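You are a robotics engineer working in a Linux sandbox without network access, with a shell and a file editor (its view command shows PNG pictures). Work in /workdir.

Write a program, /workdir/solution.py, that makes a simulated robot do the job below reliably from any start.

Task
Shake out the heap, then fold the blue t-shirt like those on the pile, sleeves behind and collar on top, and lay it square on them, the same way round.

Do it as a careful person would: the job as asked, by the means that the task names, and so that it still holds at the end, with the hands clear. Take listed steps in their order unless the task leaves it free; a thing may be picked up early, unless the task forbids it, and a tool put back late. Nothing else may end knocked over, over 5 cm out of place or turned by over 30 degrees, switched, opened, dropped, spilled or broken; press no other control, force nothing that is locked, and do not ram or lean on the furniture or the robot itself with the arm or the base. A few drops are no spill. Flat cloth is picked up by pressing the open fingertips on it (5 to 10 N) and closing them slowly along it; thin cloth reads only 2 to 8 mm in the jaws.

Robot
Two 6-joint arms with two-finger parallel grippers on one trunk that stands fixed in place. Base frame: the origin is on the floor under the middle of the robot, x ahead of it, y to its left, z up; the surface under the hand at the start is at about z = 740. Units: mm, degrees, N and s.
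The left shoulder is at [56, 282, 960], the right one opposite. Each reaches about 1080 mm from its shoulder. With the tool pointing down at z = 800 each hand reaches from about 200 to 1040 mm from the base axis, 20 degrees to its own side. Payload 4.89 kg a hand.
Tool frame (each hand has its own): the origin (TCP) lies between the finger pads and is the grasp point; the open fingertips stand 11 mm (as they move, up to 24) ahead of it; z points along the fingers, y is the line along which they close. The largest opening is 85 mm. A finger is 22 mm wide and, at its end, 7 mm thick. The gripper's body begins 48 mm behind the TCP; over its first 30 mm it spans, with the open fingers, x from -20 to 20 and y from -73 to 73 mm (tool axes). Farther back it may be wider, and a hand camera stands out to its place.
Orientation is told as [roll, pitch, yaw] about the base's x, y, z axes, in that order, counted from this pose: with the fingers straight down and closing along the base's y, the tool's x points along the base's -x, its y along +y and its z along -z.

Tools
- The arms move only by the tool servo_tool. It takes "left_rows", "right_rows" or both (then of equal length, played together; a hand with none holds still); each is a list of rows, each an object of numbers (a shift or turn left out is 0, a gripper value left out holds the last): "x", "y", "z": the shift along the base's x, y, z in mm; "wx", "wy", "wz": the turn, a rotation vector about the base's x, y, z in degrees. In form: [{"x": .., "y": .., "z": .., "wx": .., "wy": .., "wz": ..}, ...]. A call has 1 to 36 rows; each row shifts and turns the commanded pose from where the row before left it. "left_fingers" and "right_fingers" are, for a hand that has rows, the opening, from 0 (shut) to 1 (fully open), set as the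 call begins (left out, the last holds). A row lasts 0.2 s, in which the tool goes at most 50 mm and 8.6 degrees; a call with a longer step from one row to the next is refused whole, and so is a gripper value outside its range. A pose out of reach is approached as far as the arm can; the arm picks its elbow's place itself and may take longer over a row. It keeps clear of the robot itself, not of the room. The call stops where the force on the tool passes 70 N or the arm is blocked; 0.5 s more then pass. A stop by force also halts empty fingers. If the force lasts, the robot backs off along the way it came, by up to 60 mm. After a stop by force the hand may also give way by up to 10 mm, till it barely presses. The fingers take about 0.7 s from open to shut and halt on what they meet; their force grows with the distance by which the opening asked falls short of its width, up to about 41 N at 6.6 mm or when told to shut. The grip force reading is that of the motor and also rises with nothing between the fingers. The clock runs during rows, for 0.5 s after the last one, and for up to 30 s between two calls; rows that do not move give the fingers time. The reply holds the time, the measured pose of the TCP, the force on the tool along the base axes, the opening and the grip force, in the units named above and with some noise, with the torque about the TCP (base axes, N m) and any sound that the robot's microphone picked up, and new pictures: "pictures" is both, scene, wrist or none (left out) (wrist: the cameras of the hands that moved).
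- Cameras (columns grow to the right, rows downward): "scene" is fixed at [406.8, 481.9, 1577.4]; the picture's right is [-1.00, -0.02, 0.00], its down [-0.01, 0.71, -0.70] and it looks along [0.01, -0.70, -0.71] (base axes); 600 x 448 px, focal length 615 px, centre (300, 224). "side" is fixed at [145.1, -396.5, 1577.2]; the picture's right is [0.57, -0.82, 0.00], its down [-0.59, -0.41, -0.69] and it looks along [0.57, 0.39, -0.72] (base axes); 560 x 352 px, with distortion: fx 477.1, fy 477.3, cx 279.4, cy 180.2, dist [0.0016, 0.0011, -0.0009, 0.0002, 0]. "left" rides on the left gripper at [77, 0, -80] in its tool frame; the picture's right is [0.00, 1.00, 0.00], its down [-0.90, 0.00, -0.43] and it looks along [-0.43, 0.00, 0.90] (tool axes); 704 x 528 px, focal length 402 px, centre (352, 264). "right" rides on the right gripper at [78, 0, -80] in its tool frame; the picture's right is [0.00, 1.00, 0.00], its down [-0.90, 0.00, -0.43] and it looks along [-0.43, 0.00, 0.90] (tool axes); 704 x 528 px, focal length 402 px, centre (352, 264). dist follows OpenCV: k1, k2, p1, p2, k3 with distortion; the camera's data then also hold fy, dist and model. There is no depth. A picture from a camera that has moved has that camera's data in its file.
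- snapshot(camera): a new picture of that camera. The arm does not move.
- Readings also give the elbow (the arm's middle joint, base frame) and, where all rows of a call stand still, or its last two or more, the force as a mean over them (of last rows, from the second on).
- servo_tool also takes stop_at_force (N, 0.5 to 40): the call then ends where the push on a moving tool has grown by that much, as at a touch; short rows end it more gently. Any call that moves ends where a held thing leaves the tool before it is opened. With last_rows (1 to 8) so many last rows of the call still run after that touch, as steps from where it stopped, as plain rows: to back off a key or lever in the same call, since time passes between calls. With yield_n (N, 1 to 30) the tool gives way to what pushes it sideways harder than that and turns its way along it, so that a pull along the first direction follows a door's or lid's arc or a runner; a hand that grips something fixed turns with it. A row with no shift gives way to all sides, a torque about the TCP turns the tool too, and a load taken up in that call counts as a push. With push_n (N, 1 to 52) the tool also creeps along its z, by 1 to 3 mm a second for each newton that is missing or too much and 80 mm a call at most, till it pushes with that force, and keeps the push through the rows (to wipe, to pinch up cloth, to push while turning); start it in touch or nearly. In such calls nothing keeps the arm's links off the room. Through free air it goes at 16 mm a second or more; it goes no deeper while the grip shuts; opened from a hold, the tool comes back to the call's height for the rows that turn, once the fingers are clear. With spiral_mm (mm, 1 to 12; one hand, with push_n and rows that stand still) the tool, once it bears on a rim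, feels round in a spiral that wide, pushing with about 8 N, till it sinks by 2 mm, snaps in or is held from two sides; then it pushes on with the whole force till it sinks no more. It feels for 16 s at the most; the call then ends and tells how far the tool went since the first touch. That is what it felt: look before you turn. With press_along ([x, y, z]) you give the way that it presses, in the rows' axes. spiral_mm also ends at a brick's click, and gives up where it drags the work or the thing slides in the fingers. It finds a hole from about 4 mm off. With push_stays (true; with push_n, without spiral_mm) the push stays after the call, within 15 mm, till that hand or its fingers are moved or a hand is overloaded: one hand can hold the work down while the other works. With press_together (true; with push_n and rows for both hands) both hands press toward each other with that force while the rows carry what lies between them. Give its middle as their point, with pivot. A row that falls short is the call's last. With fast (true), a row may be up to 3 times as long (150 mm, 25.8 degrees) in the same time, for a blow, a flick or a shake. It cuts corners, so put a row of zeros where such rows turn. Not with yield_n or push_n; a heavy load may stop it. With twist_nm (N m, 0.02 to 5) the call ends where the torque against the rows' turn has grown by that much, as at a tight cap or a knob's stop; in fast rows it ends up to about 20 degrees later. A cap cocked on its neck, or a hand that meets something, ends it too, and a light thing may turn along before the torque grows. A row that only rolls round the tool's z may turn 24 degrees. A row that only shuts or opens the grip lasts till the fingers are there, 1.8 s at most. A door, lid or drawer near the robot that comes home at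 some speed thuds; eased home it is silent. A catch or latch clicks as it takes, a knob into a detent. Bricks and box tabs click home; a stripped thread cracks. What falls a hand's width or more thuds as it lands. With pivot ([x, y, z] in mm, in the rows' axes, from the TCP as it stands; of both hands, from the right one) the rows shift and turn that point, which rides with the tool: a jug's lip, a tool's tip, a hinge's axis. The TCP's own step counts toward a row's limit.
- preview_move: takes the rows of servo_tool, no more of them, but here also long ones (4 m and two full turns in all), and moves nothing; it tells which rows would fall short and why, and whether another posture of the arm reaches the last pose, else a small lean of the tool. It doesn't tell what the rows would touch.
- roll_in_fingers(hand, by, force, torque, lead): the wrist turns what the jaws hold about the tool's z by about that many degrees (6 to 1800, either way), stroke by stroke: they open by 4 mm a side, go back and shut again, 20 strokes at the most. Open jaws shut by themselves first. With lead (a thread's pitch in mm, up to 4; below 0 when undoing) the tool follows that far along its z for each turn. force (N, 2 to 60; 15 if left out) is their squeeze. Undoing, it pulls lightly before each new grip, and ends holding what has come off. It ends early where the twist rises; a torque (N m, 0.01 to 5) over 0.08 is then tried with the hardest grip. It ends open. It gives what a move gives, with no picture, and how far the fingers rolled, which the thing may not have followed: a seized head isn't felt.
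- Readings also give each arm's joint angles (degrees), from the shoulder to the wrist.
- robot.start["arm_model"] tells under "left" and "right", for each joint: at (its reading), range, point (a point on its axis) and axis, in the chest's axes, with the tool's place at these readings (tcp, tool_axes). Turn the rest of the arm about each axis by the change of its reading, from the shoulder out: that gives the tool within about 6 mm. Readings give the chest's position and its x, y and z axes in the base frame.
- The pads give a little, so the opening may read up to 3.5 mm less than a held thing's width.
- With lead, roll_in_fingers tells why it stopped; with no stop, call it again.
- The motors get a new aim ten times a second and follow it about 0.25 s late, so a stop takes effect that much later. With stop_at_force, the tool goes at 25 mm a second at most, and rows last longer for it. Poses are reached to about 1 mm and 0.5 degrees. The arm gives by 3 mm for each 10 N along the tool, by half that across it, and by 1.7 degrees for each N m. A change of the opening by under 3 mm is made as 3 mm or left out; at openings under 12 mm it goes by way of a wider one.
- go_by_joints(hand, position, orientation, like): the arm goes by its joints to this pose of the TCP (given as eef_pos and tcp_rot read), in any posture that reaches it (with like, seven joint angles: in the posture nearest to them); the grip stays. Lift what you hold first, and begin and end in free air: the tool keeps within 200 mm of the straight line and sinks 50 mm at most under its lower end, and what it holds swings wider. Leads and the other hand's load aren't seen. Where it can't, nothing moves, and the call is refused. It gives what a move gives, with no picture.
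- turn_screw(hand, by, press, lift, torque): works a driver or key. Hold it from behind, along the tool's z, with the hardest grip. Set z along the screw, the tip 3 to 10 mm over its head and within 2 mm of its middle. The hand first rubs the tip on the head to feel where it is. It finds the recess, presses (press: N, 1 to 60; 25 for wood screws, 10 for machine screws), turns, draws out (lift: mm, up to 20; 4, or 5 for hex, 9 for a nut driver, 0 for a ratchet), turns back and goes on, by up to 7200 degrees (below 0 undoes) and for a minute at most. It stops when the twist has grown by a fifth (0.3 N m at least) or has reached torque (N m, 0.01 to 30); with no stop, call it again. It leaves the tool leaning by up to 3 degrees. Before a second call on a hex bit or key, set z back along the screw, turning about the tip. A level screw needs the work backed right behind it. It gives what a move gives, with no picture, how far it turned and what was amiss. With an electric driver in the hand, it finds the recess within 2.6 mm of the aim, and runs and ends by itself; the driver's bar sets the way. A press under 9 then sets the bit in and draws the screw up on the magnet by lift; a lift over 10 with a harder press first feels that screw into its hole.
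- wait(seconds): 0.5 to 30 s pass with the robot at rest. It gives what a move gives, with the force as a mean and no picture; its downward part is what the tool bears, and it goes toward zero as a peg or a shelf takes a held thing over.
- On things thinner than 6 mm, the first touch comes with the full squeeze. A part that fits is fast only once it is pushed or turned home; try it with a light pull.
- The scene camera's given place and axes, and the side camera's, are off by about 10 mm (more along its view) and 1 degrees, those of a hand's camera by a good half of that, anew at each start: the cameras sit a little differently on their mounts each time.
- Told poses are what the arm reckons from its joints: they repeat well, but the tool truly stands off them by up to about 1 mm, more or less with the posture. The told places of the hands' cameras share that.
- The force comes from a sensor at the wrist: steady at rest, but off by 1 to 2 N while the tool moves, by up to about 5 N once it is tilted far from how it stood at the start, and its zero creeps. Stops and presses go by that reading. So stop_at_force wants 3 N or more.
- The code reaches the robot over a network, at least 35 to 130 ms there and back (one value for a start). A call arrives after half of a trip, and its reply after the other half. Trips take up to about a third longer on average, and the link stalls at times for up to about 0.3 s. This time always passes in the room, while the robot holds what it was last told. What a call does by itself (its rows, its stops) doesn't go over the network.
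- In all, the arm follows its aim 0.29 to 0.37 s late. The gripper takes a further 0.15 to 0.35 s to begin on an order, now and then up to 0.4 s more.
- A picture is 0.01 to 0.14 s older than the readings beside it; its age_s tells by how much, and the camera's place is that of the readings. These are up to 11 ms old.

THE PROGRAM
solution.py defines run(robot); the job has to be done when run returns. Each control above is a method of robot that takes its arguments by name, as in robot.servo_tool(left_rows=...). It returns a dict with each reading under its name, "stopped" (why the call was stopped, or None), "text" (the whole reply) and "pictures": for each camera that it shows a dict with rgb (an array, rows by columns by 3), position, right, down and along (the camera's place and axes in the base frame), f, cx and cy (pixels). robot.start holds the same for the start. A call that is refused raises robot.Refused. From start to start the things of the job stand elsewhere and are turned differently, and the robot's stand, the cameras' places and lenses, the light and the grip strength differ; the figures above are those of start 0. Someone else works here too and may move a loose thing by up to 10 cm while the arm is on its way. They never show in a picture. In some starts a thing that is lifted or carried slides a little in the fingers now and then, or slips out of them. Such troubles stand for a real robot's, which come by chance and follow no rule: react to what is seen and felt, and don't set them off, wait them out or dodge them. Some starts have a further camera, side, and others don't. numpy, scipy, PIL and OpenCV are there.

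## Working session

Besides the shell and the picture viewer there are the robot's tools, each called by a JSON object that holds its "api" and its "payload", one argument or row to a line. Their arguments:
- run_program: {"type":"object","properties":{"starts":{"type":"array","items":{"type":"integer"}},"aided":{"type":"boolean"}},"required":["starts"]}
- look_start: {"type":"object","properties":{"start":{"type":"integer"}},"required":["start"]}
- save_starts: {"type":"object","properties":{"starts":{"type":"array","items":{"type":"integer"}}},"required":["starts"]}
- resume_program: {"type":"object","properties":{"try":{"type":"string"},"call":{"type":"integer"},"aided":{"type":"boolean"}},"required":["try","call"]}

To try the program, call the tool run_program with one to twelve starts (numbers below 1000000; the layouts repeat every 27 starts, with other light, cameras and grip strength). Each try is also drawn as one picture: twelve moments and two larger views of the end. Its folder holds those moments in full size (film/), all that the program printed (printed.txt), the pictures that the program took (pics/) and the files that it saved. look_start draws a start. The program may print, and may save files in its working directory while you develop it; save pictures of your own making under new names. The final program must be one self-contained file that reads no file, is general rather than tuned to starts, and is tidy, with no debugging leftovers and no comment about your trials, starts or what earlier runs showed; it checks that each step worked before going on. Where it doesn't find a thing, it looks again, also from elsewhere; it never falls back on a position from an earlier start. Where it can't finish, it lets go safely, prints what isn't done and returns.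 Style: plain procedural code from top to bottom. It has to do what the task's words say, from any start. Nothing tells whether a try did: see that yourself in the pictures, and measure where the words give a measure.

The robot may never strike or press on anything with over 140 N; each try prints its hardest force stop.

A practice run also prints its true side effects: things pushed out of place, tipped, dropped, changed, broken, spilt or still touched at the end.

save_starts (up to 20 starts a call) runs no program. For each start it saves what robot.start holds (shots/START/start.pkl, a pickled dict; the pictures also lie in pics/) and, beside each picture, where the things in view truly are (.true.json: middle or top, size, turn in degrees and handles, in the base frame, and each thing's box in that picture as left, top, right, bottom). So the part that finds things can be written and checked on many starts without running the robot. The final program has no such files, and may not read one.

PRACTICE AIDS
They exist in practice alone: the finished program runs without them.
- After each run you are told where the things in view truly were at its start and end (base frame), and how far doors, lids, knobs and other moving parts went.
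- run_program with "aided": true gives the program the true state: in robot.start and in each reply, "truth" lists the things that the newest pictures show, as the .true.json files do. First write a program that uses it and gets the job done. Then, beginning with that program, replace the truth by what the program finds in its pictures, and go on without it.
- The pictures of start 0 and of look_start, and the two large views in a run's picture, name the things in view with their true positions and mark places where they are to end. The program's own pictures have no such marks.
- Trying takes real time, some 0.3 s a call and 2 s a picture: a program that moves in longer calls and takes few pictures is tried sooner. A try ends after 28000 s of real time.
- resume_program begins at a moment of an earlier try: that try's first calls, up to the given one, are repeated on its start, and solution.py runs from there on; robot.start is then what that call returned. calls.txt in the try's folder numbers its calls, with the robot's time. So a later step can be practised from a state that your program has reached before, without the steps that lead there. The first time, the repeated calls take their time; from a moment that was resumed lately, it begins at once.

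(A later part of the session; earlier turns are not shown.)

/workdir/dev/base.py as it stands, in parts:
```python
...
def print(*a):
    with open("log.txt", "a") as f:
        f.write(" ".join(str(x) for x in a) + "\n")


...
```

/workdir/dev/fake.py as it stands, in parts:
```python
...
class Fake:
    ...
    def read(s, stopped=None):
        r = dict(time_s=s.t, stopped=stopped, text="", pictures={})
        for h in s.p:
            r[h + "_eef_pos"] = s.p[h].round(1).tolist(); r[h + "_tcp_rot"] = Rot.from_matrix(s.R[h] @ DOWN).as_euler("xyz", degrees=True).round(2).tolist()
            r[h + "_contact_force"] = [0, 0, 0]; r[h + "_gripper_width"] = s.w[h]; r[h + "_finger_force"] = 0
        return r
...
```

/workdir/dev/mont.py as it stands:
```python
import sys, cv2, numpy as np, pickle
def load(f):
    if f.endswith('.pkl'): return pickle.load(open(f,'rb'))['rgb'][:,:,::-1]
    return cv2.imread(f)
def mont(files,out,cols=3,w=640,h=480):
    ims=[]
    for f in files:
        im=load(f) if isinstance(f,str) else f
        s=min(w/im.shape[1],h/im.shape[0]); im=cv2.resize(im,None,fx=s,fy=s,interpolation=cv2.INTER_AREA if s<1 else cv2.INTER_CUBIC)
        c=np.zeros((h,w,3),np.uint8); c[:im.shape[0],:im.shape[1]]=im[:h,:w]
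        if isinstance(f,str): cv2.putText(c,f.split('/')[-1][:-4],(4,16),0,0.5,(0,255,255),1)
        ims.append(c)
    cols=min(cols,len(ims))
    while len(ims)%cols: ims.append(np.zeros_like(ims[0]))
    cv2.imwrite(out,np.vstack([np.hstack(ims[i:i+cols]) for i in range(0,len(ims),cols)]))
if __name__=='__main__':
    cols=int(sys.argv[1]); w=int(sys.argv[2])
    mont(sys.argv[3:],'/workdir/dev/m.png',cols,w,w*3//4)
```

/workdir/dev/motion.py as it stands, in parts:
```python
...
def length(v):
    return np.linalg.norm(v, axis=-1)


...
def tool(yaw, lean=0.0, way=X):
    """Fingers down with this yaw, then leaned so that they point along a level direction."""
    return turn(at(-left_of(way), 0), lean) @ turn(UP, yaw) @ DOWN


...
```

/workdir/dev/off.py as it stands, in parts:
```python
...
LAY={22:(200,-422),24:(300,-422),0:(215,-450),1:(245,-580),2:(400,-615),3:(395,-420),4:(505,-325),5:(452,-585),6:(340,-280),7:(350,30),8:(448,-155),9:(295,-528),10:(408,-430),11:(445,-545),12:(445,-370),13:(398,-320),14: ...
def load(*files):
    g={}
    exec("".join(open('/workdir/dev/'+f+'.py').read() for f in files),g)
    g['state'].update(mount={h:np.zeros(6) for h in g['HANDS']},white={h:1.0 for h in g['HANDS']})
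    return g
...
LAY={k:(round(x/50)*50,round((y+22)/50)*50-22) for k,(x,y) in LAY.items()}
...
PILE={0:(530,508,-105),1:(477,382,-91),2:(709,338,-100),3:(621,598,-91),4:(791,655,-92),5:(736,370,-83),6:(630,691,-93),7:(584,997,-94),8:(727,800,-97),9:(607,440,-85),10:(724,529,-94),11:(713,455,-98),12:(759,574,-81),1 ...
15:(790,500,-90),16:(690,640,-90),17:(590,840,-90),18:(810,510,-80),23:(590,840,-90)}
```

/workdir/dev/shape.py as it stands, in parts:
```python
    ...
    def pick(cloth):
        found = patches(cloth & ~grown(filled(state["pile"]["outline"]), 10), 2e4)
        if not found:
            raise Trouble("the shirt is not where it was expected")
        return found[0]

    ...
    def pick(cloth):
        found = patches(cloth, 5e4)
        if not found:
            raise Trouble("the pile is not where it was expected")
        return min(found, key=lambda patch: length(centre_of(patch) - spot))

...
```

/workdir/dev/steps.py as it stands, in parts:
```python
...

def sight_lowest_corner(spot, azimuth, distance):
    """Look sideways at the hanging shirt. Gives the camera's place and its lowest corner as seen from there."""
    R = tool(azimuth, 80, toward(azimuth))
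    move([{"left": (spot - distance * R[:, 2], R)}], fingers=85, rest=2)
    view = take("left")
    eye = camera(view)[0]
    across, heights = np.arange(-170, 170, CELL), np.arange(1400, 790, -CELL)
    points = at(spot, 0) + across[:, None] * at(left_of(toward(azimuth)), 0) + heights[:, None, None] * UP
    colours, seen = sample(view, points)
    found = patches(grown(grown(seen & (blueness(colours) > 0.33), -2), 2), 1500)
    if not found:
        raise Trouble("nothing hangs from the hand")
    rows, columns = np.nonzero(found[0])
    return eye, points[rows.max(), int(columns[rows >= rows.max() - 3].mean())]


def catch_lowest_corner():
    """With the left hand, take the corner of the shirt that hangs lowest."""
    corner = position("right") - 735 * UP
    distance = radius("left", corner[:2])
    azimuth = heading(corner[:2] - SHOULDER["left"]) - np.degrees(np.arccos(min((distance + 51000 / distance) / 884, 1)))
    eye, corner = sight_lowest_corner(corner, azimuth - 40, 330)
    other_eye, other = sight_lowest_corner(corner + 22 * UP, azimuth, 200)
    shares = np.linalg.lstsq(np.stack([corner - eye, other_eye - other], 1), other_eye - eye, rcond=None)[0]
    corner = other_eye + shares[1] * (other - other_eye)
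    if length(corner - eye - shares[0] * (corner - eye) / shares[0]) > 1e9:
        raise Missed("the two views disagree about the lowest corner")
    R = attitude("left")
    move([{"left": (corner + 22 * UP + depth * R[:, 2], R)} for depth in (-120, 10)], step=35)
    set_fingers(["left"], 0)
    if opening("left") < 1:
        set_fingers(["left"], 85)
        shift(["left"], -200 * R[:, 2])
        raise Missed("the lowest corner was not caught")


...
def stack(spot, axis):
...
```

```bash
cd /workdir/dev; python3 - <<'E'
s=open('steps.py').read()
s=s.replace("""    corner = other_eye + shares[1] * (other - other_eye)
    if length(corner - eye - shares[0] * (corner - eye) / shares[0]) > 1e9:
""","""    sighted, corner = eye + shares[0] * (corner - eye), other_eye + shares[1] * (other - other_eye)
    if length(corner - sighted) > 20:
""")
open('steps.py','w').write(s)
E
cat > dry.py <<'E'
"""dry run of the whole program with made-up outlines"""
from off import *
from fake import Fake
import inspect as insp, time
def shirt():
    half=[(78,0),(120,35),(365,165),(270,275),(228,255),(235,670)]
    notch=[(l,27*(1-(l/78)**2)) for l in np.linspace(-78,78,13)[1:-1]]
    return np.array([(-l,s) for l,s in half[::-1]]+notch+half,float)   # +l: B side
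def one(s,loud=False):
    g=load('motion','see','shape','steps'); st=g['state']; c=np.array(LAY[s],float)
    toward,left_of,unit,heading,filled,position=(g[k] for k in 'toward left_of unit heading filled position'.split())
    W=dict(pile=np.array(PILE[s][:2],float),pa=toward(PILE[s][2]+90),stage='heap')
    def place(P,origin,out,flip=1): return origin+P[:,:1]*flip*left_of(out)-P[:,1:]*out
    def folded(L,w=135): return np.array([(-w,L),(-w,35),(-78,0)]+[(l,27*(1-(l/78)**2)) for l in np.linspace(-78,78,13)[1:-1]]+[(78,0),(w,35),(w,L)],float)
    def half(point,normal):
        return (np.dstack(np.meshgrid(*g['GRID'],indexing='ij'))-point)@normal>0
    def inspect(spots,heights,pick,again=2):
        g['look'](spots); who=[f.function for f in insp.stack(0)]
        cloth=filled(place(folded(351),W['pile']+175*W['pa'],W['pa'])); pr=cloth&False
        if 'lift_by_tip' in who:
            m=c+[270,390]; cloth|=filled(np.array([m+105*toward(a) for a in range(0,360,20)]))|filled(m+np.array([(0,-50),(-60,-140),(-100,-120),(-50,0)]))
        elif 'lay_face_up' in who:
            A=position('right')[:2]*0+W['A']; way=unit(position('left')[:2]-A); out=toward(heading(way)-131)
            cloth|=filled(place(shirt(),A+160*out+348*left_of(out),out))&half(A,-left_of(way))
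        elif 'lay_face_down' in who:
            S=position('right')[:2]; m=filled(place(shirt(),S+[-138,-60],-g['Y'])); cloth|=m; pr=m
        elif 'fold_far_side' in who:
            e=W['e']; cloth|=filled(place(shirt(),e+[138,0],-g['Y']))&half(e,g['X'])
        elif 'fold_hem' in who: cloth|=filled(place(folded(670,138),W['e']+[138,0],-g['Y']))
        elif 'find_shirt' in who:
            cloth|=filled(place(folded(340,138),W['e']+[138,0],-g['Y'])) if 'up' not in W else filled(place(folded(355,138),W['up'][0]+355*W['up'][1],W['up'][1]))
        st['views']=[]
        p=pick(cloth); return p,pr&p
    def wrap(name,after=None,before=None):
        f=g[name]
        def w(*a,**k):
            if before: before(*a)
            r=f(*a,**k)
            if after: after(r,*a)
            return r
        g[name]=w
    def sight(spot,az,d):
        R=g['tool'](az,80,toward(az)); g['move']([{'left':(spot-d*R[:,2],R)}],fingers=85,rest=2)
        return position('left'),position('right')-[0,0,755]
    g.update(inspect=inspect,take=lambda h:{'hand':h},white_of=lambda v:1,rough_table=lambda v:np.r_[c,c+[700,1220]],fit_table=lambda v,e:e,check_unmoved=lambda *a:0,sight_lowest_corner=sight,find_both=lambda v:(W['pile'],c+[270,390]))
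    wrap('lay_diagonally',lambda r:W.update(A=r[0])); wrap('lay_face_down',lambda r:W.update(e=r))
    wrap('lay_package',lambda r,p,fu,foot,axis,top:W.update(up=(foot,axis)) if top<760 else W.update(up=(foot*0-999,axis)))
    wrap('draw_pile',None,lambda o:(W.update(pile=W['pile']+o),print('  draw',o.round())))
    fp=g['find_pile']
    def find_pile(spot,*a):
        if insp.stack(0)[1].function=='push_pile': W['pile']=spot
        return fp(spot,*a)
    g['find_pile']=find_pile
    gr=g['grip']
    def grip(h,spot,line,usual):
        r=gr(h,spot,line,usual); ch=(r[1]+90-heading(line)+90)%180-90
        if abs(ch)>12: print('  grip turned',round(ch),h,spot.round(),insp.stack(0)[1].function)
        return r
    g['grip']=grip
    rs=g['raise_and_stretch']
    def ras(right,way,span,*a): f.taut=span; return rs(right,way,span,*a)
    g['raise_and_stretch']=ras
    f=Fake(g,loud=loud); print('layout',s,c,PILE[s]); t=time.time(); g['run'](f); print('  sim %.0f s, cpu %.0f'%(f.t,time.time()-t))
if __name__=='__main__':
    a=sys.argv[1:]; loud='v' in a; a=[int(x) for x in a if x!='v']
    for s in a or LAY: one(s,loud)
E
python3 dry.py 10 v 2>&1 | cut -c1-200
```

```text
layout 10 [ 400. -422.] (724, 529, -94)
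    3.1 n=13 one/run/survey_table/move [739, 557, 495, 19, 0, 0, 0] [380, 330, 1400] [0, 0, 0] [380, -170, 1400] [0, 0, 0]
    4.4 n= 4 one/run/survey_table/move [733, 713, 442, 17, 22, 0, 0] [380, 330, 1400] [22, 0, 0] [380, -170, 1400] [11, 0, 0]
    7.5 n=13 run/survey_table/look/move [744, 710, 458, 68, 19, 0, 0] [610, 416, 1266] [0, 12, 80] [610, -214, 1266] [0, 12, 80]
   10.0 n=10 run/survey_table/look/move [715, 462, 540, 98, 12, 0, 0] [580, 413, 976] [0, 12, 110] [580, -217, 976] [0, 12, 110]
   13.1 n=13 run/survey_table/look/move [620, 474, 540, 90, 12, 0, 0] [655, 378, 976] [0, 12, 20] [655, -252, 976] [0, 12, 20]
   17.8 n=21 run/survey_table/look/move [616, 460, 540, 107, 12, 0, 0] [580, 303, 976] [0, 12, -110] [580, -327, 976] [0, 12, -110]
   20.3 n=10 run/survey_table/look/move [721, 484, 540, 103, 12, 0, 0] [610, 300, 1266] [0, 12, -80] [610, -330, 1266] [0, 12, -80]
   22.2 n= 7 find_pile/inspect/look/move [756, 707, 566, 102, 12, 0, 0] [724, 470, 1246] [0, 12, -90] [610, -330, 1266] [0, 12, -80]
   24.1 n= 7 find_shirt/inspect/look/move [761, 711, 454, 103, 12, 0, 0] [724, 470, 1246] [0, 12, -90] [670, -91, 1246] [0, 12, -90]
   26.6 n=10 retried/lift_by_tip/pinch/move [756, 537, 469, 102, 12, 0, 0] [724, 470, 1246] [0, 12, -90] [596, -151, 950] [0, 0, -32]
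   27.9 n= 4 retried/lift_by_tip/pinch/move [756, 492, 554, 102, 12, 0, 0] [724, 470, 1246] [0, 12, -90] [596, -151, 800] [0, 0, -32]
   28.8 n= 2 pinch/touch_down/shift/move [756, 487, 548, 102, 12, 0, 0] [724, 470, 1246] [0, 12, -90] [596, -151, 767] [0, 0, -32]
   29.7 n= 2 retried/lift_by_tip/pinch/set_fingers [756, 487, 548, 102, 12, 0, 0] [724, 470, 1246] [0, 12, -90] [596, -151, 767] [0, 0, -32]
   35.6 n=27 run/retried/lift_by_tip/move [794, 493, 466, 102, 16, 0, 0] [724, 470, 1246] [0, 12, -90] [700, -42, 1690] [-123, -90, 154]
   38.5 n=12 run/retried/lift_by_tip/shake [794, 702, 480, 102, 16, 0, 0] [724, 470, 1246] [0, 12, -90] [700, -42, 1690] [-123, -90, 154]
   41.8 n=14 retried/catch_lowest_corner/sight/move [794, 621, 515, 156, 66, 0, 0] [705, 283, 1012] [0, -80, -91] [700, -42, 1690] [-123, -90, 154]
   43.9 n= 8 retried/catch_lowest_corner/sight/move [794, 335, 540, 145, 79, 0, 0] [576, 111, 992] [0, -80, -51] [700, -42, 1690] [-123, -90, 154] flat
   45.8 n= 7 run/retried/catch_lowest_corner/move [794, 361, 475, 11, 48, 0, 0] [706, -50, 955] [0, -80, -51] [700, -42, 1690] [-123, -90, 154]
   46.7 n= 2 run/retried/catch_lowest_corner/set_fingers [794, 538, 475, 7, 34, 0, 0] [706, -50, 955] [0, -80, -51] [700, -42, 1690] [-123, -90, 154]
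   51.2 n=20 lay_diagonally/ras/raise_and_stretch/move [798, 498, 461, 95, 42, 0, 0] [703, 343, 1330] [3, 0, -90] [703, -362, 1330] [3, 0, -90]
   51.9 n= 2 lay_diagonally/ras/raise_and_stretch/move [797, 796, 567, 97, 1, 0, 0] [703, 365, 1330] [3, 0, -90] [703, -384, 1330] [3, 0, -90]
   52.6 n= 1 lay_diagonally/ras/raise_and_stretch/move [797, 797, 567, 97, 1, 0, 0] [703, 361, 1330] [3, 0, -90] [703, -380, 1330] [3, 0, -90]
   57.3 n=21 run/w/lay_diagonally/move [773, 215, 562, 103, 4, 0, 0] [373, 360, 790] [-3, 0, -90] [373, -382, 790] [-3, 0, -90]
   58.2 n= 2 w/lay_diagonally/let_go/set_fingers [215, 215, 574, 103, 1, 0, 0] [373, 360, 790] [-3, 0, -90] [373, -382, 790] [-3, 0, -90]
   59.1 n= 2 lay_diagonally/let_go/shift/move [235, 215, 569, 103, 1, 0, 0] [373, 360, 790] [-3, 0, -90] [373, -382, 835] [-3, 0, -90]
   60.0 n= 2 lay_diagonally/let_go/shift/move [292, 215, 557, 103, 1, 0, 0] [373, 360, 790] [-3, 0, -90] [373, -382, 925] [-3, 0, -90]
   63.1 n=13 find_shirt/inspect/look/move [732, 215, 562, 103, 12, 0, 0] [373, 360, 790] [-3, 0, -90] [673, -241, 1246] [0, 12, -90]
   66.2 n=13 retried/lay_face_up/pinch/move [720, 215, 511, 103, 11, 0, 0] [373, 360, 790] [-3, 0, -90] [761, -89, 888] [0, 0, -41]
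   67.3 n= 3 retried/lay_face_up/pinch/move [677, 215, 512, 103, 1, 0, 0] [373, 360, 790] [-3, 0, -90] [761, -89, 788] [0, 0, -41]
   68.0 n= 2 pinch/touch_down/shift/move [665, 215, 515, 103, 1, 0, 0] [373, 360, 790] [-3, 0, -90] [761, -89, 767] [0, 0, -41]
   68.9 n= 2 retried/lay_face_up/pinch/set_fingers [665, 215, 515, 103, 1, 0, 0] [373, 360, 790] [-3, 0, -90] [761, -89, 767] [0, 0, -41]
   73.0 n=18 lay_face_up/ras/raise_and_stretch/move [704, 237, 448, 102, 1, 0, 0] [522, 229, 1310] [0, 0, -90] [424, -327, 1310] [0, 0, -90]
   73.7 n= 2 lay_face_up/ras/raise_and_stretch/move [702, 639, 534, 86, 0, 0, 0] [526, 251, 1310] [0, 0, -90] [420, -350, 1310] [0, 0, -90]
   74.4 n= 1 lay_face_up/ras/raise_and_stretch/move [702, 640, 526, 85, 0, 0, 0] [525, 247, 1310] [0, 0, -90] [420, -346, 1310] [0, 0, -90]
   76.5 n= 8 run/retried/lay_face_up/shake [702, 585, 526, 85, 0, 0, 0] [525, 247, 1310] [0, 0, -90] [420, -346, 1310] [0, 0, -90]
   82.2 n=26 run/retried/lay_face_up/move [754, 489, 527, 82, 0, 0, 0] [904, 246, 772] [0, 0, -85] [800, -347, 772] [0, 0, -85]
   83.1 n= 2 retried/lay_face_up/let_go/set_fingers [754, 634, 528, 82, 0, 0, 0] [904, 246, 772] [0, 0, -85] [800, -347, 772] [0, 0, -85]
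   84.0 n= 2 lay_face_up/let_go/shift/move [758, 634, 528, 82, 0, 0, 0] [904, 246, 817] [0, 0, -85] [800, -347, 772] [0, 0, -85]
   84.9 n= 2 lay_face_up/let_go/shift/move [775, 634, 533, 82, 0, 0, 0] [904, 246, 907] [0, 0, -85] [800, -347, 772] [0, 0, -85]
   88.0 n=13 find_shirt/inspect/look/move [793, 634, 460, 81, 11, 0, 0] [645, 78, 1246] [1, 11, -90] [800, -347, 772] [0, 0, -85]
   91.1 n=13 w/lay_face_down/pinch/move [774, 634, 474, 87, 10, 0, 0] [798, 242, 888] [0, 0, -90] [800, -347, 772] [0, 0, -85]
   92.2 n= 3 w/lay_face_down/pinch/move [661, 634, 512, 87, 0, 0, 0] [798, 242, 788] [0, 0, -90] [800, -347, 772] [0, 0, -85]
   92.9 n= 2 pinch/touch_down/shift/move [649, 634, 512, 87, 0, 0, 0] [798, 242, 767] [0, 0, -90] [800, -347, 772] [0, 0, -85]
   93.8 n= 2 w/lay_face_down/pinch/set_fingers [649, 634, 512, 87, 0, 0, 0] [798, 242, 767] [0, 0, -90] [800, -347, 772] [0, 0, -85]
   97.3 n=15 lay_face_down/ras/raise_and_stretch/move [798, 636, 473, 86, 3, 0, 0] [760, 197, 1330] [16, -4, -91] [760, -347, 1330] [12, 1, -90]
   98.0 n= 2 lay_face_down/ras/raise_and_stretch/move [797, 794, 518, 85, 3, 0, 0] [760, 220, 1330] [16, -4, -91] [760, -370, 1330] [12, 1, -90]
   98.7 n= 1 lay_face_down/ras/raise_and_stretch/move [797, 794, 510, 85, 3, 0, 0] [760, 216, 1330] [16, -4, -91] [760, -366, 1330] [12, 1, -90]
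  100.8 n= 8 retried/w/lay_face_down/shake [797, 752, 510, 85, 3, 0, 0] [760, 216, 1330] [16, -4, -91] [760, -366, 1330] [12, 1, -90]
  107.9 n=33 retried/w/lay_face_down/move [798, 212, 499, 87, 10, 0, 0] [466, 214, 770] [40, 0, -90] [466, -367, 770] [19, -5, -89]
  108.8 n= 2 w/lay_face_down/let_go/set_fingers [228, 215, 499, 78, 10, 0, 0] [466, 214, 770] [40, 0, -90] [466, -367, 770] [19, -5, -89]
  109.9 n= 3 lay_face_down/let_go/shift/move [220, 212, 486, 78, 17, 0, 0] [422, 214, 815] [32, 8, -91] [422, -367, 815] [10, -6, -88]
  110.8 n= 2 lay_face_down/let_go/shift/move [260, 222, 486, 77, 17, 0, 0] [422, 214, 905] [32, 8, -91] [422, -367, 905] [10, -6, -88]
  113.9 n=13 find_shirt/inspect/look/move [794, 281, 322, 84, 17, 0, 0] [662, 97, 1246] [1, 12, -90] [707, -306, 1246] [0, 12, -90]
  117.0 n=13 retried/fold_far_side/pinch/move [798, 696, 331, 93, 11, 0, 0] [828, 243, 888] [0, 0, -90] [961, -241, 888] [6, 1, -90]
  118.1 n= 3 retried/fold_far_side/pinch/move [798, 681, 428, 93, 1, 0, 0] [828, 244, 788] [0, 0, -90] [961, -241, 788] [3, 1, -90]
  118.8 n= 2 pinch/touch_down/shift/move [798, 679, 428, 93, 0, 0, 0] [828, 244, 767] [0, 0, -90] [961, -241, 788] [3, 1, -90]
  119.5 n= 2 pinch/touch_down/shift/move [797, 679, 428, 93, 0, 0, 0] [828, 244, 767] [0, 0, -90] [961, -241, 767] [3, 1, -90]
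  120.4 n= 2 retried/fold_far_side/pinch/set_fingers [797, 679, 428, 93, 0, 0, 0] [828, 244, 767] [0, 0, -90] [961, -241, 767] [3, 1, -90]
  124.5 n=18 retried/fold_far_side/fold_over/move [787, 391, 408, 95, 0, 0, 0] [664, 244, 779] [0, 0, -90] [532, -241, 779] [0, 0, -90]
  125.4 n= 2 fold_far_side/fold_over/let_go/set_fingers [519, 391, 429, 95, 0, 0, 0] [664, 244, 779] [0, 0, -90] [532, -241, 779] [0, 0, -90]
  126.3 n= 2 fold_over/let_go/shift/move [526, 395, 429, 95, 0, 0, 0] [664, 244, 824] [0, 0, -90] [532, -241, 824] [0, 0, -90]
  127.2 n= 2 fold_over/let_go/shift/move [551, 415, 429, 95, 0, 0, 0] [664, 244, 914] [0, 0, -90] [532, -241, 914] [0, 0, -90]
  129.7 n=10 find_shirt/inspect/look/move [777, 454, 314, 94, 12, 0, 0] [614, 75, 1246] [0, 12, -90] [614, -325, 1246] [0, 12, -90]
  134.0 n=19 retried/fold_hem/pinch/move [798, 410, 111, 79, 11, 0, 0] [514, 237, 894] [0, 0, 0] [714, 237, 894] [6, -6, 0]
  135.1 n= 3 retried/fold_hem/pinch/move [798, 378, 116, 37, 1, 0, 0] [514, 237, 794] [0, 0, 0] [714, 237, 794] [4, -4, 0]
  135.8 n= 2 pinch/touch_down/shift/move [798, 374, 118, 37, 1, 0, 0] [514, 237, 767] [0, 0, 0] [714, 237, 794] [4, -4, 0]
  136.5 n= 2 pinch/touch_down/shift/move [796, 374, 118, 37, 1, 0, 0] [514, 237, 767] [0, 0, 0] [714, 237, 767] [4, -4, 0]
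  137.4 n= 2 retried/fold_hem/pinch/set_fingers [796, 374, 118, 37, 1, 0, 0] [514, 237, 767] [0, 0, 0] [714, 237, 767] [4, -4, 0]
  142.7 n=24 retried/fold_hem/fold_over/move [798, 386, 113, 54, 15, 0, 0] [514, -342, 779] [8, -5, 0] [714, -342, 779] [15, 1, 0]
  143.6 n= 2 fold_hem/fold_over/let_go/set_fingers [798, 549, 114, 54, 15, 0, 0] [514, -342, 779] [8, -5, 0] [714, -342, 779] [15, 1, 0]
  144.5 n= 2 fold_over/let_go/shift/move [798, 552, 119, 54, 15, 0, 0] [514, -357, 824] [4, -7, 1] [714, -357, 824] [15, 1, 0]
  145.4 n= 2 fold_over/let_go/shift/move [798, 566, 129, 54, 15, 0, 0] [514, -357, 914] [1, -9, 1] [714, -357, 914] [15, 1, 0]
  148.5 n=13 find_shirt/inspect/look/move [798, 580, 123, 84, 14, 0, 0] [514, -357, 914] [1, -9, 1] [614, -292, 1246] [0, 12, -90]
  154.0 n=25 find_pile/inspect/look/move [778, 663, 134, 102, 12, 0, 0] [724, 470, 1246] [0, 12, -90] [614, -292, 1246] [0, 12, -90]
  draw [ -65. -146.]
  156.9 n=12 stack/w/draw_pile/move [734, 568, 568, 115, 12, 0, 0] [724, 529, 819] [0, 0, -94] [614, -292, 1246] [0, 12, -90]
  157.8 n= 2 draw_pile/touch_down/shift/move [687, 561, 575, 115, 12, 0, 0] [724, 529, 767] [0, 0, -94] [614, -292, 1246] [0, 12, -90]
  158.7 n= 2 stack/w/draw_pile/set_fingers [687, 561, 575, 115, 12, 0, 0] [724, 529, 767] [0, 0, -94] [614, -292, 1246] [0, 12, -90]
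  161.6 n=12 w/draw_pile/shift/move [687, 487, 567, 114, 12, 0, 0] [658, 383, 767] [0, 0, -94] [614, -292, 1246] [0, 12, -90]
  162.7 n= 3 w/draw_pile/shift/move [687, 493, 567, 103, 12, 0, 0] [658, 383, 897] [0, 0, -94] [614, -292, 1246] [0, 12, -90]
  165.2 n=10 find_pile/inspect/look/move [725, 532, 527, 102, 12, 0, 0] [658, 324, 1246] [0, 12, -90] [614, -292, 1246] [0, 12, -90]
  168.1 n=12 one/run/stack/move [713, 571, 351, 84, 12, 0, 0] [494, 97, 1100] [0, 0, 0] [614, -292, 1246] [0, 12, -90]
  169.0 n= 2 find_shirt/inspect/look/move [687, 571, 351, 84, 12, 0, 0] [494, 97, 1100] [0, 0, 0] [614, -291, 1246] [0, 12, -90]
  172.1 n=13 w/lay_package/pinch/move [676, 565, 111, 79, 11, 0, 0] [524, -76, 900] [-2, -4, 0] [704, -76, 900] [1, 4, 0]
  173.2 n= 3 w/lay_package/pinch/move [650, 554, 114, 36, 2, 0, 0] [524, -76, 800] [-2, -4, 0] [704, -76, 800] [1, 4, 0]
  174.1 n= 2 pinch/touch_down/shift/move [638, 551, 117, 36, 2, 0, 0] [524, -76, 767] [-2, -4, 0] [704, -76, 800] [1, 4, 0]
  175.0 n= 2 pinch/touch_down/shift/move [636, 551, 115, 36, 2, 0, 0] [524, -76, 767] [-2, -4, 0] [704, -76, 767] [1, 5, 0]
  175.9 n= 2 w/lay_package/pinch/set_fingers [636, 551, 116, 36, 2, 0, 0] [524, -76, 767] [-2, -4, 0] [704, -76, 767] [1, 5, 0]
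  183.6 n=36 stack/w/lay_package/move [799, 555, 112, 102, 12, 0, 0] [673, 294, 1179] [22, -5, -70] [732, 129, 1179] [23, 5, -70]
  185.3 n= 6 stack/w/lay_package/move [798, 581, 113, 135, 19, 0, 0] [739, 467, 1179] [30, 0, -94] [726, 288, 1179] [45, 20, -91]
  190.4 n=23 stack/w/lay_package/move [800, 215, 113, 148, 34, 0, 0] [496, 484, 811] [28, -6, -93] [484, 305, 811] [40, 3, -94]
  191.3 n= 2 w/lay_package/let_go/set_fingers [669, 215, 114, 148, 34, 0, 0] [496, 484, 811] [28, -6, -93] [484, 305, 811] [40, 3, -94]
  192.4 n= 3 lay_package/let_go/shift/move [664, 211, 115, 152, 36, 0, 0] [446, 488, 856] [21, -8, -93] [434, 308, 856] [40, 3, -94]
  193.3 n= 2 lay_package/let_go/shift/move [669, 240, 118, 152, 36, 0, 0] [446, 488, 946] [21, -8, -93] [434, 308, 946] [40, 3, -94]
  196.8 n=15 one/run/stack/move [640, 270, 155, 150, 33, 0, 0] [446, 488, 946] [21, -8, -93] [460, -270, 1150] [0, 0, -90]
  199.9 n=13 find_pile/inspect/look/move [724, 302, 517, 127, 17, 0, 0] [658, 324, 1246] [0, 12, -90] [460, -270, 1150] [0, 0, -90]
  203.0 n=13 run/stack/push_pile/move [700, 525, 389, 92, 12, 0, 0] [646, 212, 768] [0, 12, -94] [460, -270, 1150] [0, 0, -90]
  203.7 n= 1 push_pile/touch_down/shift/move [529, 525, 445, 92, 12, 0, 0] [646, 212, 767] [0, 12, -94] [460, -270, 1150] [0, 0, -90]
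  204.4 n= 1 stack/push_pile/shift/move [529, 526, 442, 92, 12, 0, 0] [646, 212, 772] [0, 12, -94] [460, -270, 1150] [0, 0, -90]
  207.7 n=14 run/stack/push_pile/move [544, 518, 450, 98, 12, 0, 0] [713, 380, 772] [0, 12, -94] [460, -270, 1150] [0, 0, -90]
  209.0 n= 4 run/stack/push_pile/move [572, 529, 503, 96, 12, 0, 0] [711, 355, 902] [0, 12, -94] [460, -270, 1150] [0, 0, -90]
  211.5 n=10 find_pile/inspect/look/move [756, 529, 526, 102, 12, 0, 0] [724, 470, 1246] [0, 12, -90] [460, -270, 1150] [0, 0, -90]
  sim 211 s, cpu 1
```

```bash
cd /workdir/dev; python3 - <<'E'
s=open('steps.py').read()
s=s.replace("def sight_lowest_corner(spot, azimuth, distance):","def sight_lowest_corner(spot, azimuth, lean, distance):").replace("R = tool(azimuth, 80, toward(azimuth))","R = tool(azimuth, lean, toward(azimuth))")
s=s.replace("azimuth - 40, 330)","azimuth - 35, 55, 320)").replace("azimuth, 200)","azimuth, 80, 200)")
open('steps.py','w').write(s)
s=open('dry.py').read()
s=s.replace("def sight(spot,az,d):","def sight(spot,az,lean,d):").replace("(az,80,","(az,lean,")
open('dry.py','w').write(s)
E
python3 dry.py 2>&1 | cut -c1-190 | grep -v "sim "
```

```text
layout 0 [ 250. -472.] (530, 508, -105)
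   43.3 n= 8 retried/catch_lowest_corner/sight/move [707, 286, 564, 125, 76, 0, 0] [496, 98, 992] [0, -80, -74] [550, -92, 1690] [-176, -90, -150] flat
  179.2 n=24 stack/w/lay_package/move [800, 214, 112, 180, 38, 6, 0] [390, 639, 811] [-1, 21, -113] [343, 465, 811] [-11, 30, -120] roll
  180.1 n= 2 w/lay_package/let_go/set_fingers [707, 214, 113, 180, 11, 6, 0] [390, 639, 811] [-1, 21, -113] [343, 465, 811] [-11, 30, -120] roll
  181.4 n= 4 lay_package/let_go/shift/move [704, 214, 113, 177, 35, 5, 0] [342, 652, 856] [-18, 23, -119] [295, 478, 856] [-41, 25, -133] roll
  187.0 n=21 one/run/stack/move [677, 255, 113, 179, 37, 0, 0] [342, 652, 946] [-18, 25, -119] [460, -270, 1150] [0, 0, -90] roll
layout 1 [ 250. -572.] (477, 382, -91)
layout 2 [ 400. -622.] (709, 338, -100)
layout 3 [ 400. -422.] (621, 598, -91)
  draw [  -3. -190.]
layout 4 [ 500. -322.] (791, 655, -92)
  grip turned -65 right [1019. -141.] fold_far_side
  draw [ -74. -352.]
layout 5 [ 450. -572.] (736, 370, -83)
  draw [-35. -83.]
layout 6 [ 350. -272.] (630, 691, -93)
   43.3 n= 8 retried/catch_lowest_corner/sight/move [795, 291, 519, 137, 79, 0, 0] [535, 257, 992] [0, -80, -66] [615, 77, 1690] [-176, -90, -142] flat
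   45.2 n= 7 run/retried/catch_lowest_corner/move [795, 276, 475, 93, 80, 0, 0] [619, 68, 955] [0, -80, -66] [615, 77, 1690] [-176, -90, -142] flat
  grip turned -50 right [961. -91.] fold_far_side
  151.7 n=29 find_shirt/inspect/look/move [798, 305, 63, 100, 71, 0, 0] [714, -203, 914] [3, -9, 1] [614, -140, 1246] [0, 12, -90] gap
  draw [ -55. -234.]
layout 7 [350.  28.] (584, 997, -94)
   46.6 n= 7 run/retried/catch_lowest_corner/move [795, 276, 411, 165, 79, 0, 0] [495, 177, 955] [0, -80, -76] [492, 187, 1690] [-103, -90, 158] flat
   47.5 n= 2 run/retried/catch_lowest_corner/set_fingers [795, 276, 411, 117, 79, 0, 0] [495, 177, 955] [0, -80, -76] [492, 187, 1690] [-103, -90, 158] flat
  grip turned -80 right [679. 363.] lay_face_up
  110.9 n= 3 lay_face_down/let_go/shift/move [418, 212, 277, 173, 34, 0, 0] [340, 662, 815] [30, -13, -89] [340, 83, 815] [40, 0, -90] roll
  111.8 n= 2 lay_face_down/let_go/shift/move [418, 235, 257, 173, 34, 0, 0] [340, 662, 905] [30, -13, -89] [340, 83, 905] [40, 0, -90] roll
  grip turned -45 right [879. 209.] fold_far_side
  125.9 n=19 retried/fold_far_side/fold_over/move [798, 477, 289, 180, 6, 0, 0] [582, 692, 779] [0, 0, -90] [449, 209, 779] [0, 0, -135] roll
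  126.8 n= 2 fold_far_side/fold_over/let_go/set_fingers [630, 477, 289, 177, 0, 0, 0] [582, 692, 779] [0, 0, -90] [449, 209, 779] [0, 0, -135] roll
  127.7 n= 2 fold_over/let_go/shift/move [636, 480, 287, 177, 0, 0, 0] [582, 692, 824] [0, 0, -90] [449, 209, 824] [0, 0, -135] roll
  128.6 n= 2 fold_over/let_go/shift/move [657, 496, 286, 177, 0, 0, 0] [582, 692, 914] [0, 0, -90] [449, 209, 914] [0, 0, -135] roll
  131.1 n=10 find_shirt/inspect/look/move [768, 512, 299, 177, 11, 0, 0] [532, 527, 1246] [0, 12, -90] [532, 127, 1246] [0, 12, -90] roll
  150.3 n=22 find_pile/inspect/look/move [786, 495, 97, 143, 26, 0, 0] [584, 938, 1246] [0, 12, -90] [532, 160, 1246] [0, 12, -90] gap
Not done: there is no room to bring the pile within reach
layout 8 [ 450. -172.] (727, 800, -97)
   43.5 n= 8 retried/catch_lowest_corner/sight/move [795, 299, 514, 138, 78, 0, 0] [532, 262, 992] [0, -80, -66] [611, 81, 1690] [-106, -90, 148] flat
   45.4 n= 7 run/retried/catch_lowest_corner/move [795, 280, 472, 101, 80, 0, 0] [615, 72, 955] [0, -80, -66] [611, 81, 1690] [-106, -90, 148] flat
  grip turned 25 right [779. 161.] lay_face_up
  grip turned -55 right [969.   8.] fold_far_side
  123.9 n=18 retried/fold_far_side/fold_over/move [798, 505, 425, 175, 4, 0, 0] [672, 491, 779] [0, 0, -90] [540, 8, 779] [0, 0, -145] roll
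  124.8 n= 2 fold_far_side/fold_over/let_go/set_fingers [532, 505, 435, 175, 0, 0, 0] [672, 491, 779] [0, 0, -90] [540, 8, 779] [0, 0, -145] roll
  125.7 n= 2 fold_over/let_go/shift/move [539, 509, 435, 175, 0, 0, 0] [672, 491, 824] [0, 0, -90] [540, 8, 824] [0, 0, -145] roll
  126.6 n= 2 fold_over/let_go/shift/move [564, 524, 435, 175, 0, 0, 0] [672, 491, 914] [0, 0, -90] [540, 8, 914] [0, 0, -145] roll
  grip turned 55 right [522. 485.] fold_hem
  152.3 n=28 find_shirt/inspect/look/move [798, 448, 95, 109, 48, 0, 0] [722, -100, 914] [15, 0, 0] [622, -39, 1246] [0, 12, -90] gap
  draw [ -53. -417.]
layout 9 [ 300. -522.] (607, 440, -85)
  draw [ -4. -40.]
layout 10 [ 400. -422.] (724, 529, -94)
  draw [ -65. -146.]
layout 11 [ 450. -522.] (713, 455, -98)
  draw [-38. -71.]
layout 12 [ 450. -372.] (759, 574, -81)
  grip turned -40 right [ 969. -192.] fold_far_side
  draw [ -97. -252.]
layout 13 [ 400. -322.] (639, 619, -85)
   42.9 n= 8 retried/catch_lowest_corner/sight/move [795, 292, 536, 123, 75, 0, 0] [560, 197, 992] [0, -80, -61] [657, 26, 1690] [-123, -90, 160] flat
  grip turned -35 right [ 953. -141.] fold_far_side
  149.3 n=22 find_shirt/inspect/look/move [798, 325, 88, 95, 66, 0, 0] [706, -259, 914] [-5, -12, 2] [606, -192, 1246] [0, 12, -90] gap
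  draw [ -21. -239.]
layout 14 [ 250. -372.] (564, 581, -95)
   43.3 n= 8 retried/catch_lowest_corner/sight/move [739, 307, 518, 139, 78, 0, 0] [501, 199, 992] [0, -80, -76] [550, 8, 1690] [-176, -90, -143] flat
   45.2 n= 7 run/retried/catch_lowest_corner/move [739, 279, 476, 109, 80, 0, 0] [552, -2, 955] [0, -80, -76] [550, 8, 1690] [-176, -90, -143] flat
  147.9 n=16 find_shirt/inspect/look/move [775, 519, 91, 90, 25, 0, 0] [428, -298, 914] [15, -3, 0] [528, -238, 1246] [0, 12, -90] gap
  draw [-23. -87.]
  190.8 n= 3 lay_package/let_go/shift/move [735, 214, 114, 177, 30, 0, 0] [331, 602, 856] [28, -19, -93] [316, 423, 856] [-2, 13, -100] roll
  191.7 n= 2 lay_package/let_go/shift/move [738, 253, 114, 176, 28, 0, 0] [331, 602, 946] [26, -21, -93] [316, 423, 946] [-8, 16, -101] roll
  195.8 n=18 one/run/stack/move [713, 289, 133, 176, 28, 0, 0] [331, 602, 946] [26, -21, -93] [460, -270, 1150] [0, 0, -90] roll
layout 15 [ 500. -472.] (790, 500, -90)
  grip turned -65 right [1019. -291.] fold_far_side
  draw [-100. -173.]
layout 16 [ 400. -322.] (690, 640, -90)
   43.3 n= 8 retried/catch_lowest_corner/sight/move [795, 292, 536, 123, 75, 0, 0] [560, 197, 992] [0, -80, -61] [657, 26, 1690] [-123, -90, 160] flat
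  grip turned -35 right [ 953. -141.] fold_far_side
  149.7 n=22 find_shirt/inspect/look/move [798, 327, 88, 95, 65, 0, 0] [706, -260, 914] [-5, -12, 2] [606, -193, 1246] [0, 12, -90] gap
  draw [ -82. -226.]
layout 17 [ 300. -122.] (590, 840, -90)
   45.2 n= 7 run/retried/catch_lowest_corner/move [795, 281, 411, 160, 80, 0, 0] [527, 153, 955] [0, -80, -74] [524, 163, 1690] [2, -90, 50] flat
   46.1 n= 2 run/retried/catch_lowest_corner/set_fingers [795, 282, 411, 78, 80, 0, 0] [527, 153, 955] [0, -80, -74] [524, 163, 1690] [2, -90, 50] flat
   51.4 n=24 lay_diagonally/ras/raise_and_stretch/move [798, 293, 403, 127, 77, 0, 0] [584, 643, 1330] [0, 0, -90] [570, -62, 1330] [0, 0, -90] flat
  grip turned -50 right [925.  59.] fold_far_side
  124.9 n=19 retried/fold_far_side/fold_over/move [798, 471, 403, 176, 8, 1, 0] [629, 542, 779] [0, 0, -90] [496, 59, 779] [0, 0, -140] roll
  125.8 n= 2 fold_far_side/fold_over/let_go/set_fingers [537, 471, 403, 176, 0, 0, 0] [629, 542, 779] [0, 0, -90] [496, 59, 779] [0, 0, -140] roll
  126.7 n= 2 fold_over/let_go/shift/move [544, 474, 401, 176, 0, 0, 0] [629, 542, 824] [0, 0, -90] [496, 59, 824] [0, 0, -140] roll
  127.6 n= 2 fold_over/let_go/shift/move [568, 490, 400, 176, 0, 0, 0] [629, 542, 914] [0, 0, -90] [496, 59, 914] [0, 0, -140] roll
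  149.3 n=22 find_pile/inspect/look/move [736, 516, 91, 134, 21, 0, 0] [588, 781, 1246] [0, 12, -90] [578, 7, 1246] [0, 12, -90] gap
  draw [ -63. -355.]
layout 18 [ 550. -472.] (810, 510, -80)
  grip turned -75 right [1069. -292.] fold_far_side
  143.3 n=24 retried/fold_hem/fold_over/move [852, 442, 111, 48, 15, 0, 1] [822, -387, 779] [-52, -30, 20] [622, -387, 779] [15, -2, 0] far
  144.2 n= 2 fold_hem/fold_over/let_go/set_fingers [852, 442, 117, 48, 15, 0, 1] [822, -387, 779] [-52, -30, 20] [622, -387, 779] [15, -2, 0] far
  145.1 n= 2 fold_over/let_go/shift/move [857, 446, 118, 49, 15, 0, 0] [822, -402, 824] [-55, -31, 22] [622, -402, 824] [15, -2, 0] far
  146.0 n= 2 fold_over/let_go/shift/move [852, 464, 121, 50, 15, 0, 0] [822, -402, 914] [-60, -32, 24] [622, -402, 914] [15, -2, 0] far
  149.1 n=13 find_shirt/inspect/look/move [850, 498, 132, 81, 15, 0, 0] [822, -402, 914] [-60, -32, 24] [722, -340, 1246] [0, 12, -90] far
  154.0 n=22 find_pile/inspect/look/move [820, 720, 293, 98, 28, 0, 0] [785, 437, 1244] [3, 13, -89] [722, -340, 1246] [0, 12, -90] far
  draw [ -54. -315.]
layout 19 [ 200. -522.] (543, 438, -99)
   43.3 n= 8 retried/catch_lowest_corner/sight/move [676, 291, 562, 124, 75, 0, 0] [463, 52, 992] [0, -80, -79] [500, -142, 1690] [-123, -90, 156] flat
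layout 20 [ 450. -522.] (738, 429, -88)
  draw [ -57. -106.]
layout 21 [ 300. -622.] (533, 332, -84)
layout 22 [ 200. -422.] (412, 550, -89)
   43.3 n= 8 retried/catch_lowest_corner/sight/move [702, 310, 523, 139, 77, 0, 0] [473, 153, 992] [0, -80, -82] [500, -42, 1690] [-123, -90, 164] flat
   45.2 n= 7 run/retried/catch_lowest_corner/move [702, 280, 480, 111, 80, 0, 0] [501, -52, 955] [0, -80, -82] [500, -42, 1690] [-123, -90, 164] flat
  147.3 n=15 find_shirt/inspect/look/move [791, 475, 90, 82, 23, 0, 0] [378, -357, 914] [10, -4, 0] [478, -292, 1246] [0, 12, -90] gap
  180.2 n=29 stack/w/lay_package/move [800, 176, 102, 178, 38, 5, 0] [242, 638, 811] [79, -23, -97] [244, 458, 811] [-7, 3, -90] near roll
  191.3 n=13 find_pile/inspect/look/move [561, 257, 365, 176, 36, 0, 0] [411, 491, 1246] [0, 12, -90] [460, -270, 1150] [0, 0, -90] roll
layout 23 [ 300. -122.] (590, 840, -90)
   45.2 n= 7 run/retried/catch_lowest_corner/move [795, 281, 411, 160, 80, 0, 0] [527, 153, 955] [0, -80, -74] [524, 163, 1690] [2, -90, 50] flat
   46.1 n= 2 run/retried/catch_lowest_corner/set_fingers [795, 282, 411, 78, 80, 0, 0] [527, 153, 955] [0, -80, -74] [524, 163, 1690] [2, -90, 50] flat
   51.4 n=24 lay_diagonally/ras/raise_and_stretch/move [798, 293, 403, 127, 77, 0, 0] [584, 643, 1330] [0, 0, -90] [570, -62, 1330] [0, 0, -90] flat
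  grip turned -50 right [925.  59.] fold_far_side
  124.9 n=19 retried/fold_far_side/fold_over/move [798, 471, 403, 176, 8, 1, 0] [629, 542, 779] [0, 0, -90] [496, 59, 779] [0, 0, -140] roll
  125.8 n= 2 fold_far_side/fold_over/let_go/set_fingers [537, 471, 403, 176, 0, 0, 0] [629, 542, 779] [0, 0, -90] [496, 59, 779] [0, 0, -140] roll
  126.7 n= 2 fold_over/let_go/shift/move [544, 474, 401, 176, 0, 0, 0] [629, 542, 824] [0, 0, -90] [496, 59, 824] [0, 0, -140] roll
  127.6 n= 2 fold_over/let_go/shift/move [568, 490, 400, 176, 0, 0, 0] [629, 542, 914] [0, 0, -90] [496, 59, 914] [0, 0, -140] roll
  149.3 n=22 find_pile/inspect/look/move [736, 516, 91, 134, 21, 0, 0] [588, 781, 1246] [0, 12, -90] [578, 7, 1246] [0, 12, -90] gap
  draw [ -63. -355.]
layout 24 [ 300. -422.] (546, 522, -83)
   42.9 n= 8 retried/catch_lowest_corner/sight/move [744, 287, 559, 124, 76, 0, 0] [527, 141, 992] [0, -80, -68] [600, -42, 1690] [-123, -90, 158] flat
  draw [-15. -68.]
layout 25 [ 500. -522.] (785, 472, -86)
  grip turned -65 right [1019. -341.] fold_far_side
  draw [ -83. -171.]
layout 26 [350. -72.] (563, 943, -90)
   45.4 n= 7 run/retried/catch_lowest_corner/move [795, 279, 413, 159, 80, 0, 0] [532, 149, 955] [0, -80, -73] [529, 159, 1690] [-120, -90, 171] flat
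   46.3 n= 2 run/retried/catch_lowest_corner/set_fingers [795, 288, 413, 72, 79, 0, 0] [532, 149, 955] [0, -80, -73] [529, 159, 1690] [-120, -90, 171] flat
   51.4 n=23 lay_diagonally/ras/raise_and_stretch/move [800, 296, 398, 128, 77, 0, 0] [620, 693, 1330] [0, 0, -90] [620, -12, 1330] [9, 6, -90] flat
  grip turned -50 right [935. 108.] fold_far_side
  124.9 n=19 retried/fold_far_side/fold_over/move [798, 500, 382, 178, 5, 0, 0] [647, 591, 779] [0, 0, -90] [515, 108, 779] [0, 0, -140] roll
  125.8 n= 2 fold_far_side/fold_over/let_go/set_fingers [587, 500, 382, 178, 0, 0, 0] [647, 591, 779] [0, 0, -90] [515, 108, 779] [0, 0, -140] roll
  126.7 n= 2 fold_over/let_go/shift/move [594, 503, 380, 178, 0, 0, 0] [647, 591, 824] [0, 0, -90] [515, 108, 824] [0, 0, -140] roll
  127.6 n= 2 fold_over/let_go/shift/move [616, 519, 378, 178, 0, 0, 0] [647, 591, 914] [0, 0, -90] [515, 108, 914] [0, 0, -140] roll
  130.1 n=10 find_shirt/inspect/look/move [752, 536, 314, 171, 12, 0, 0] [591, 427, 1246] [0, 12, -90] [591, 27, 1246] [0, 12, -90] roll
  149.9 n=25 find_pile/inspect/look/move [766, 506, 96, 142, 19, 0, 0] [562, 884, 1246] [0, 12, -90] [590, 59, 1246] [0, 12, -90] gap
Not done: there is no room to bring the pile within reach
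```

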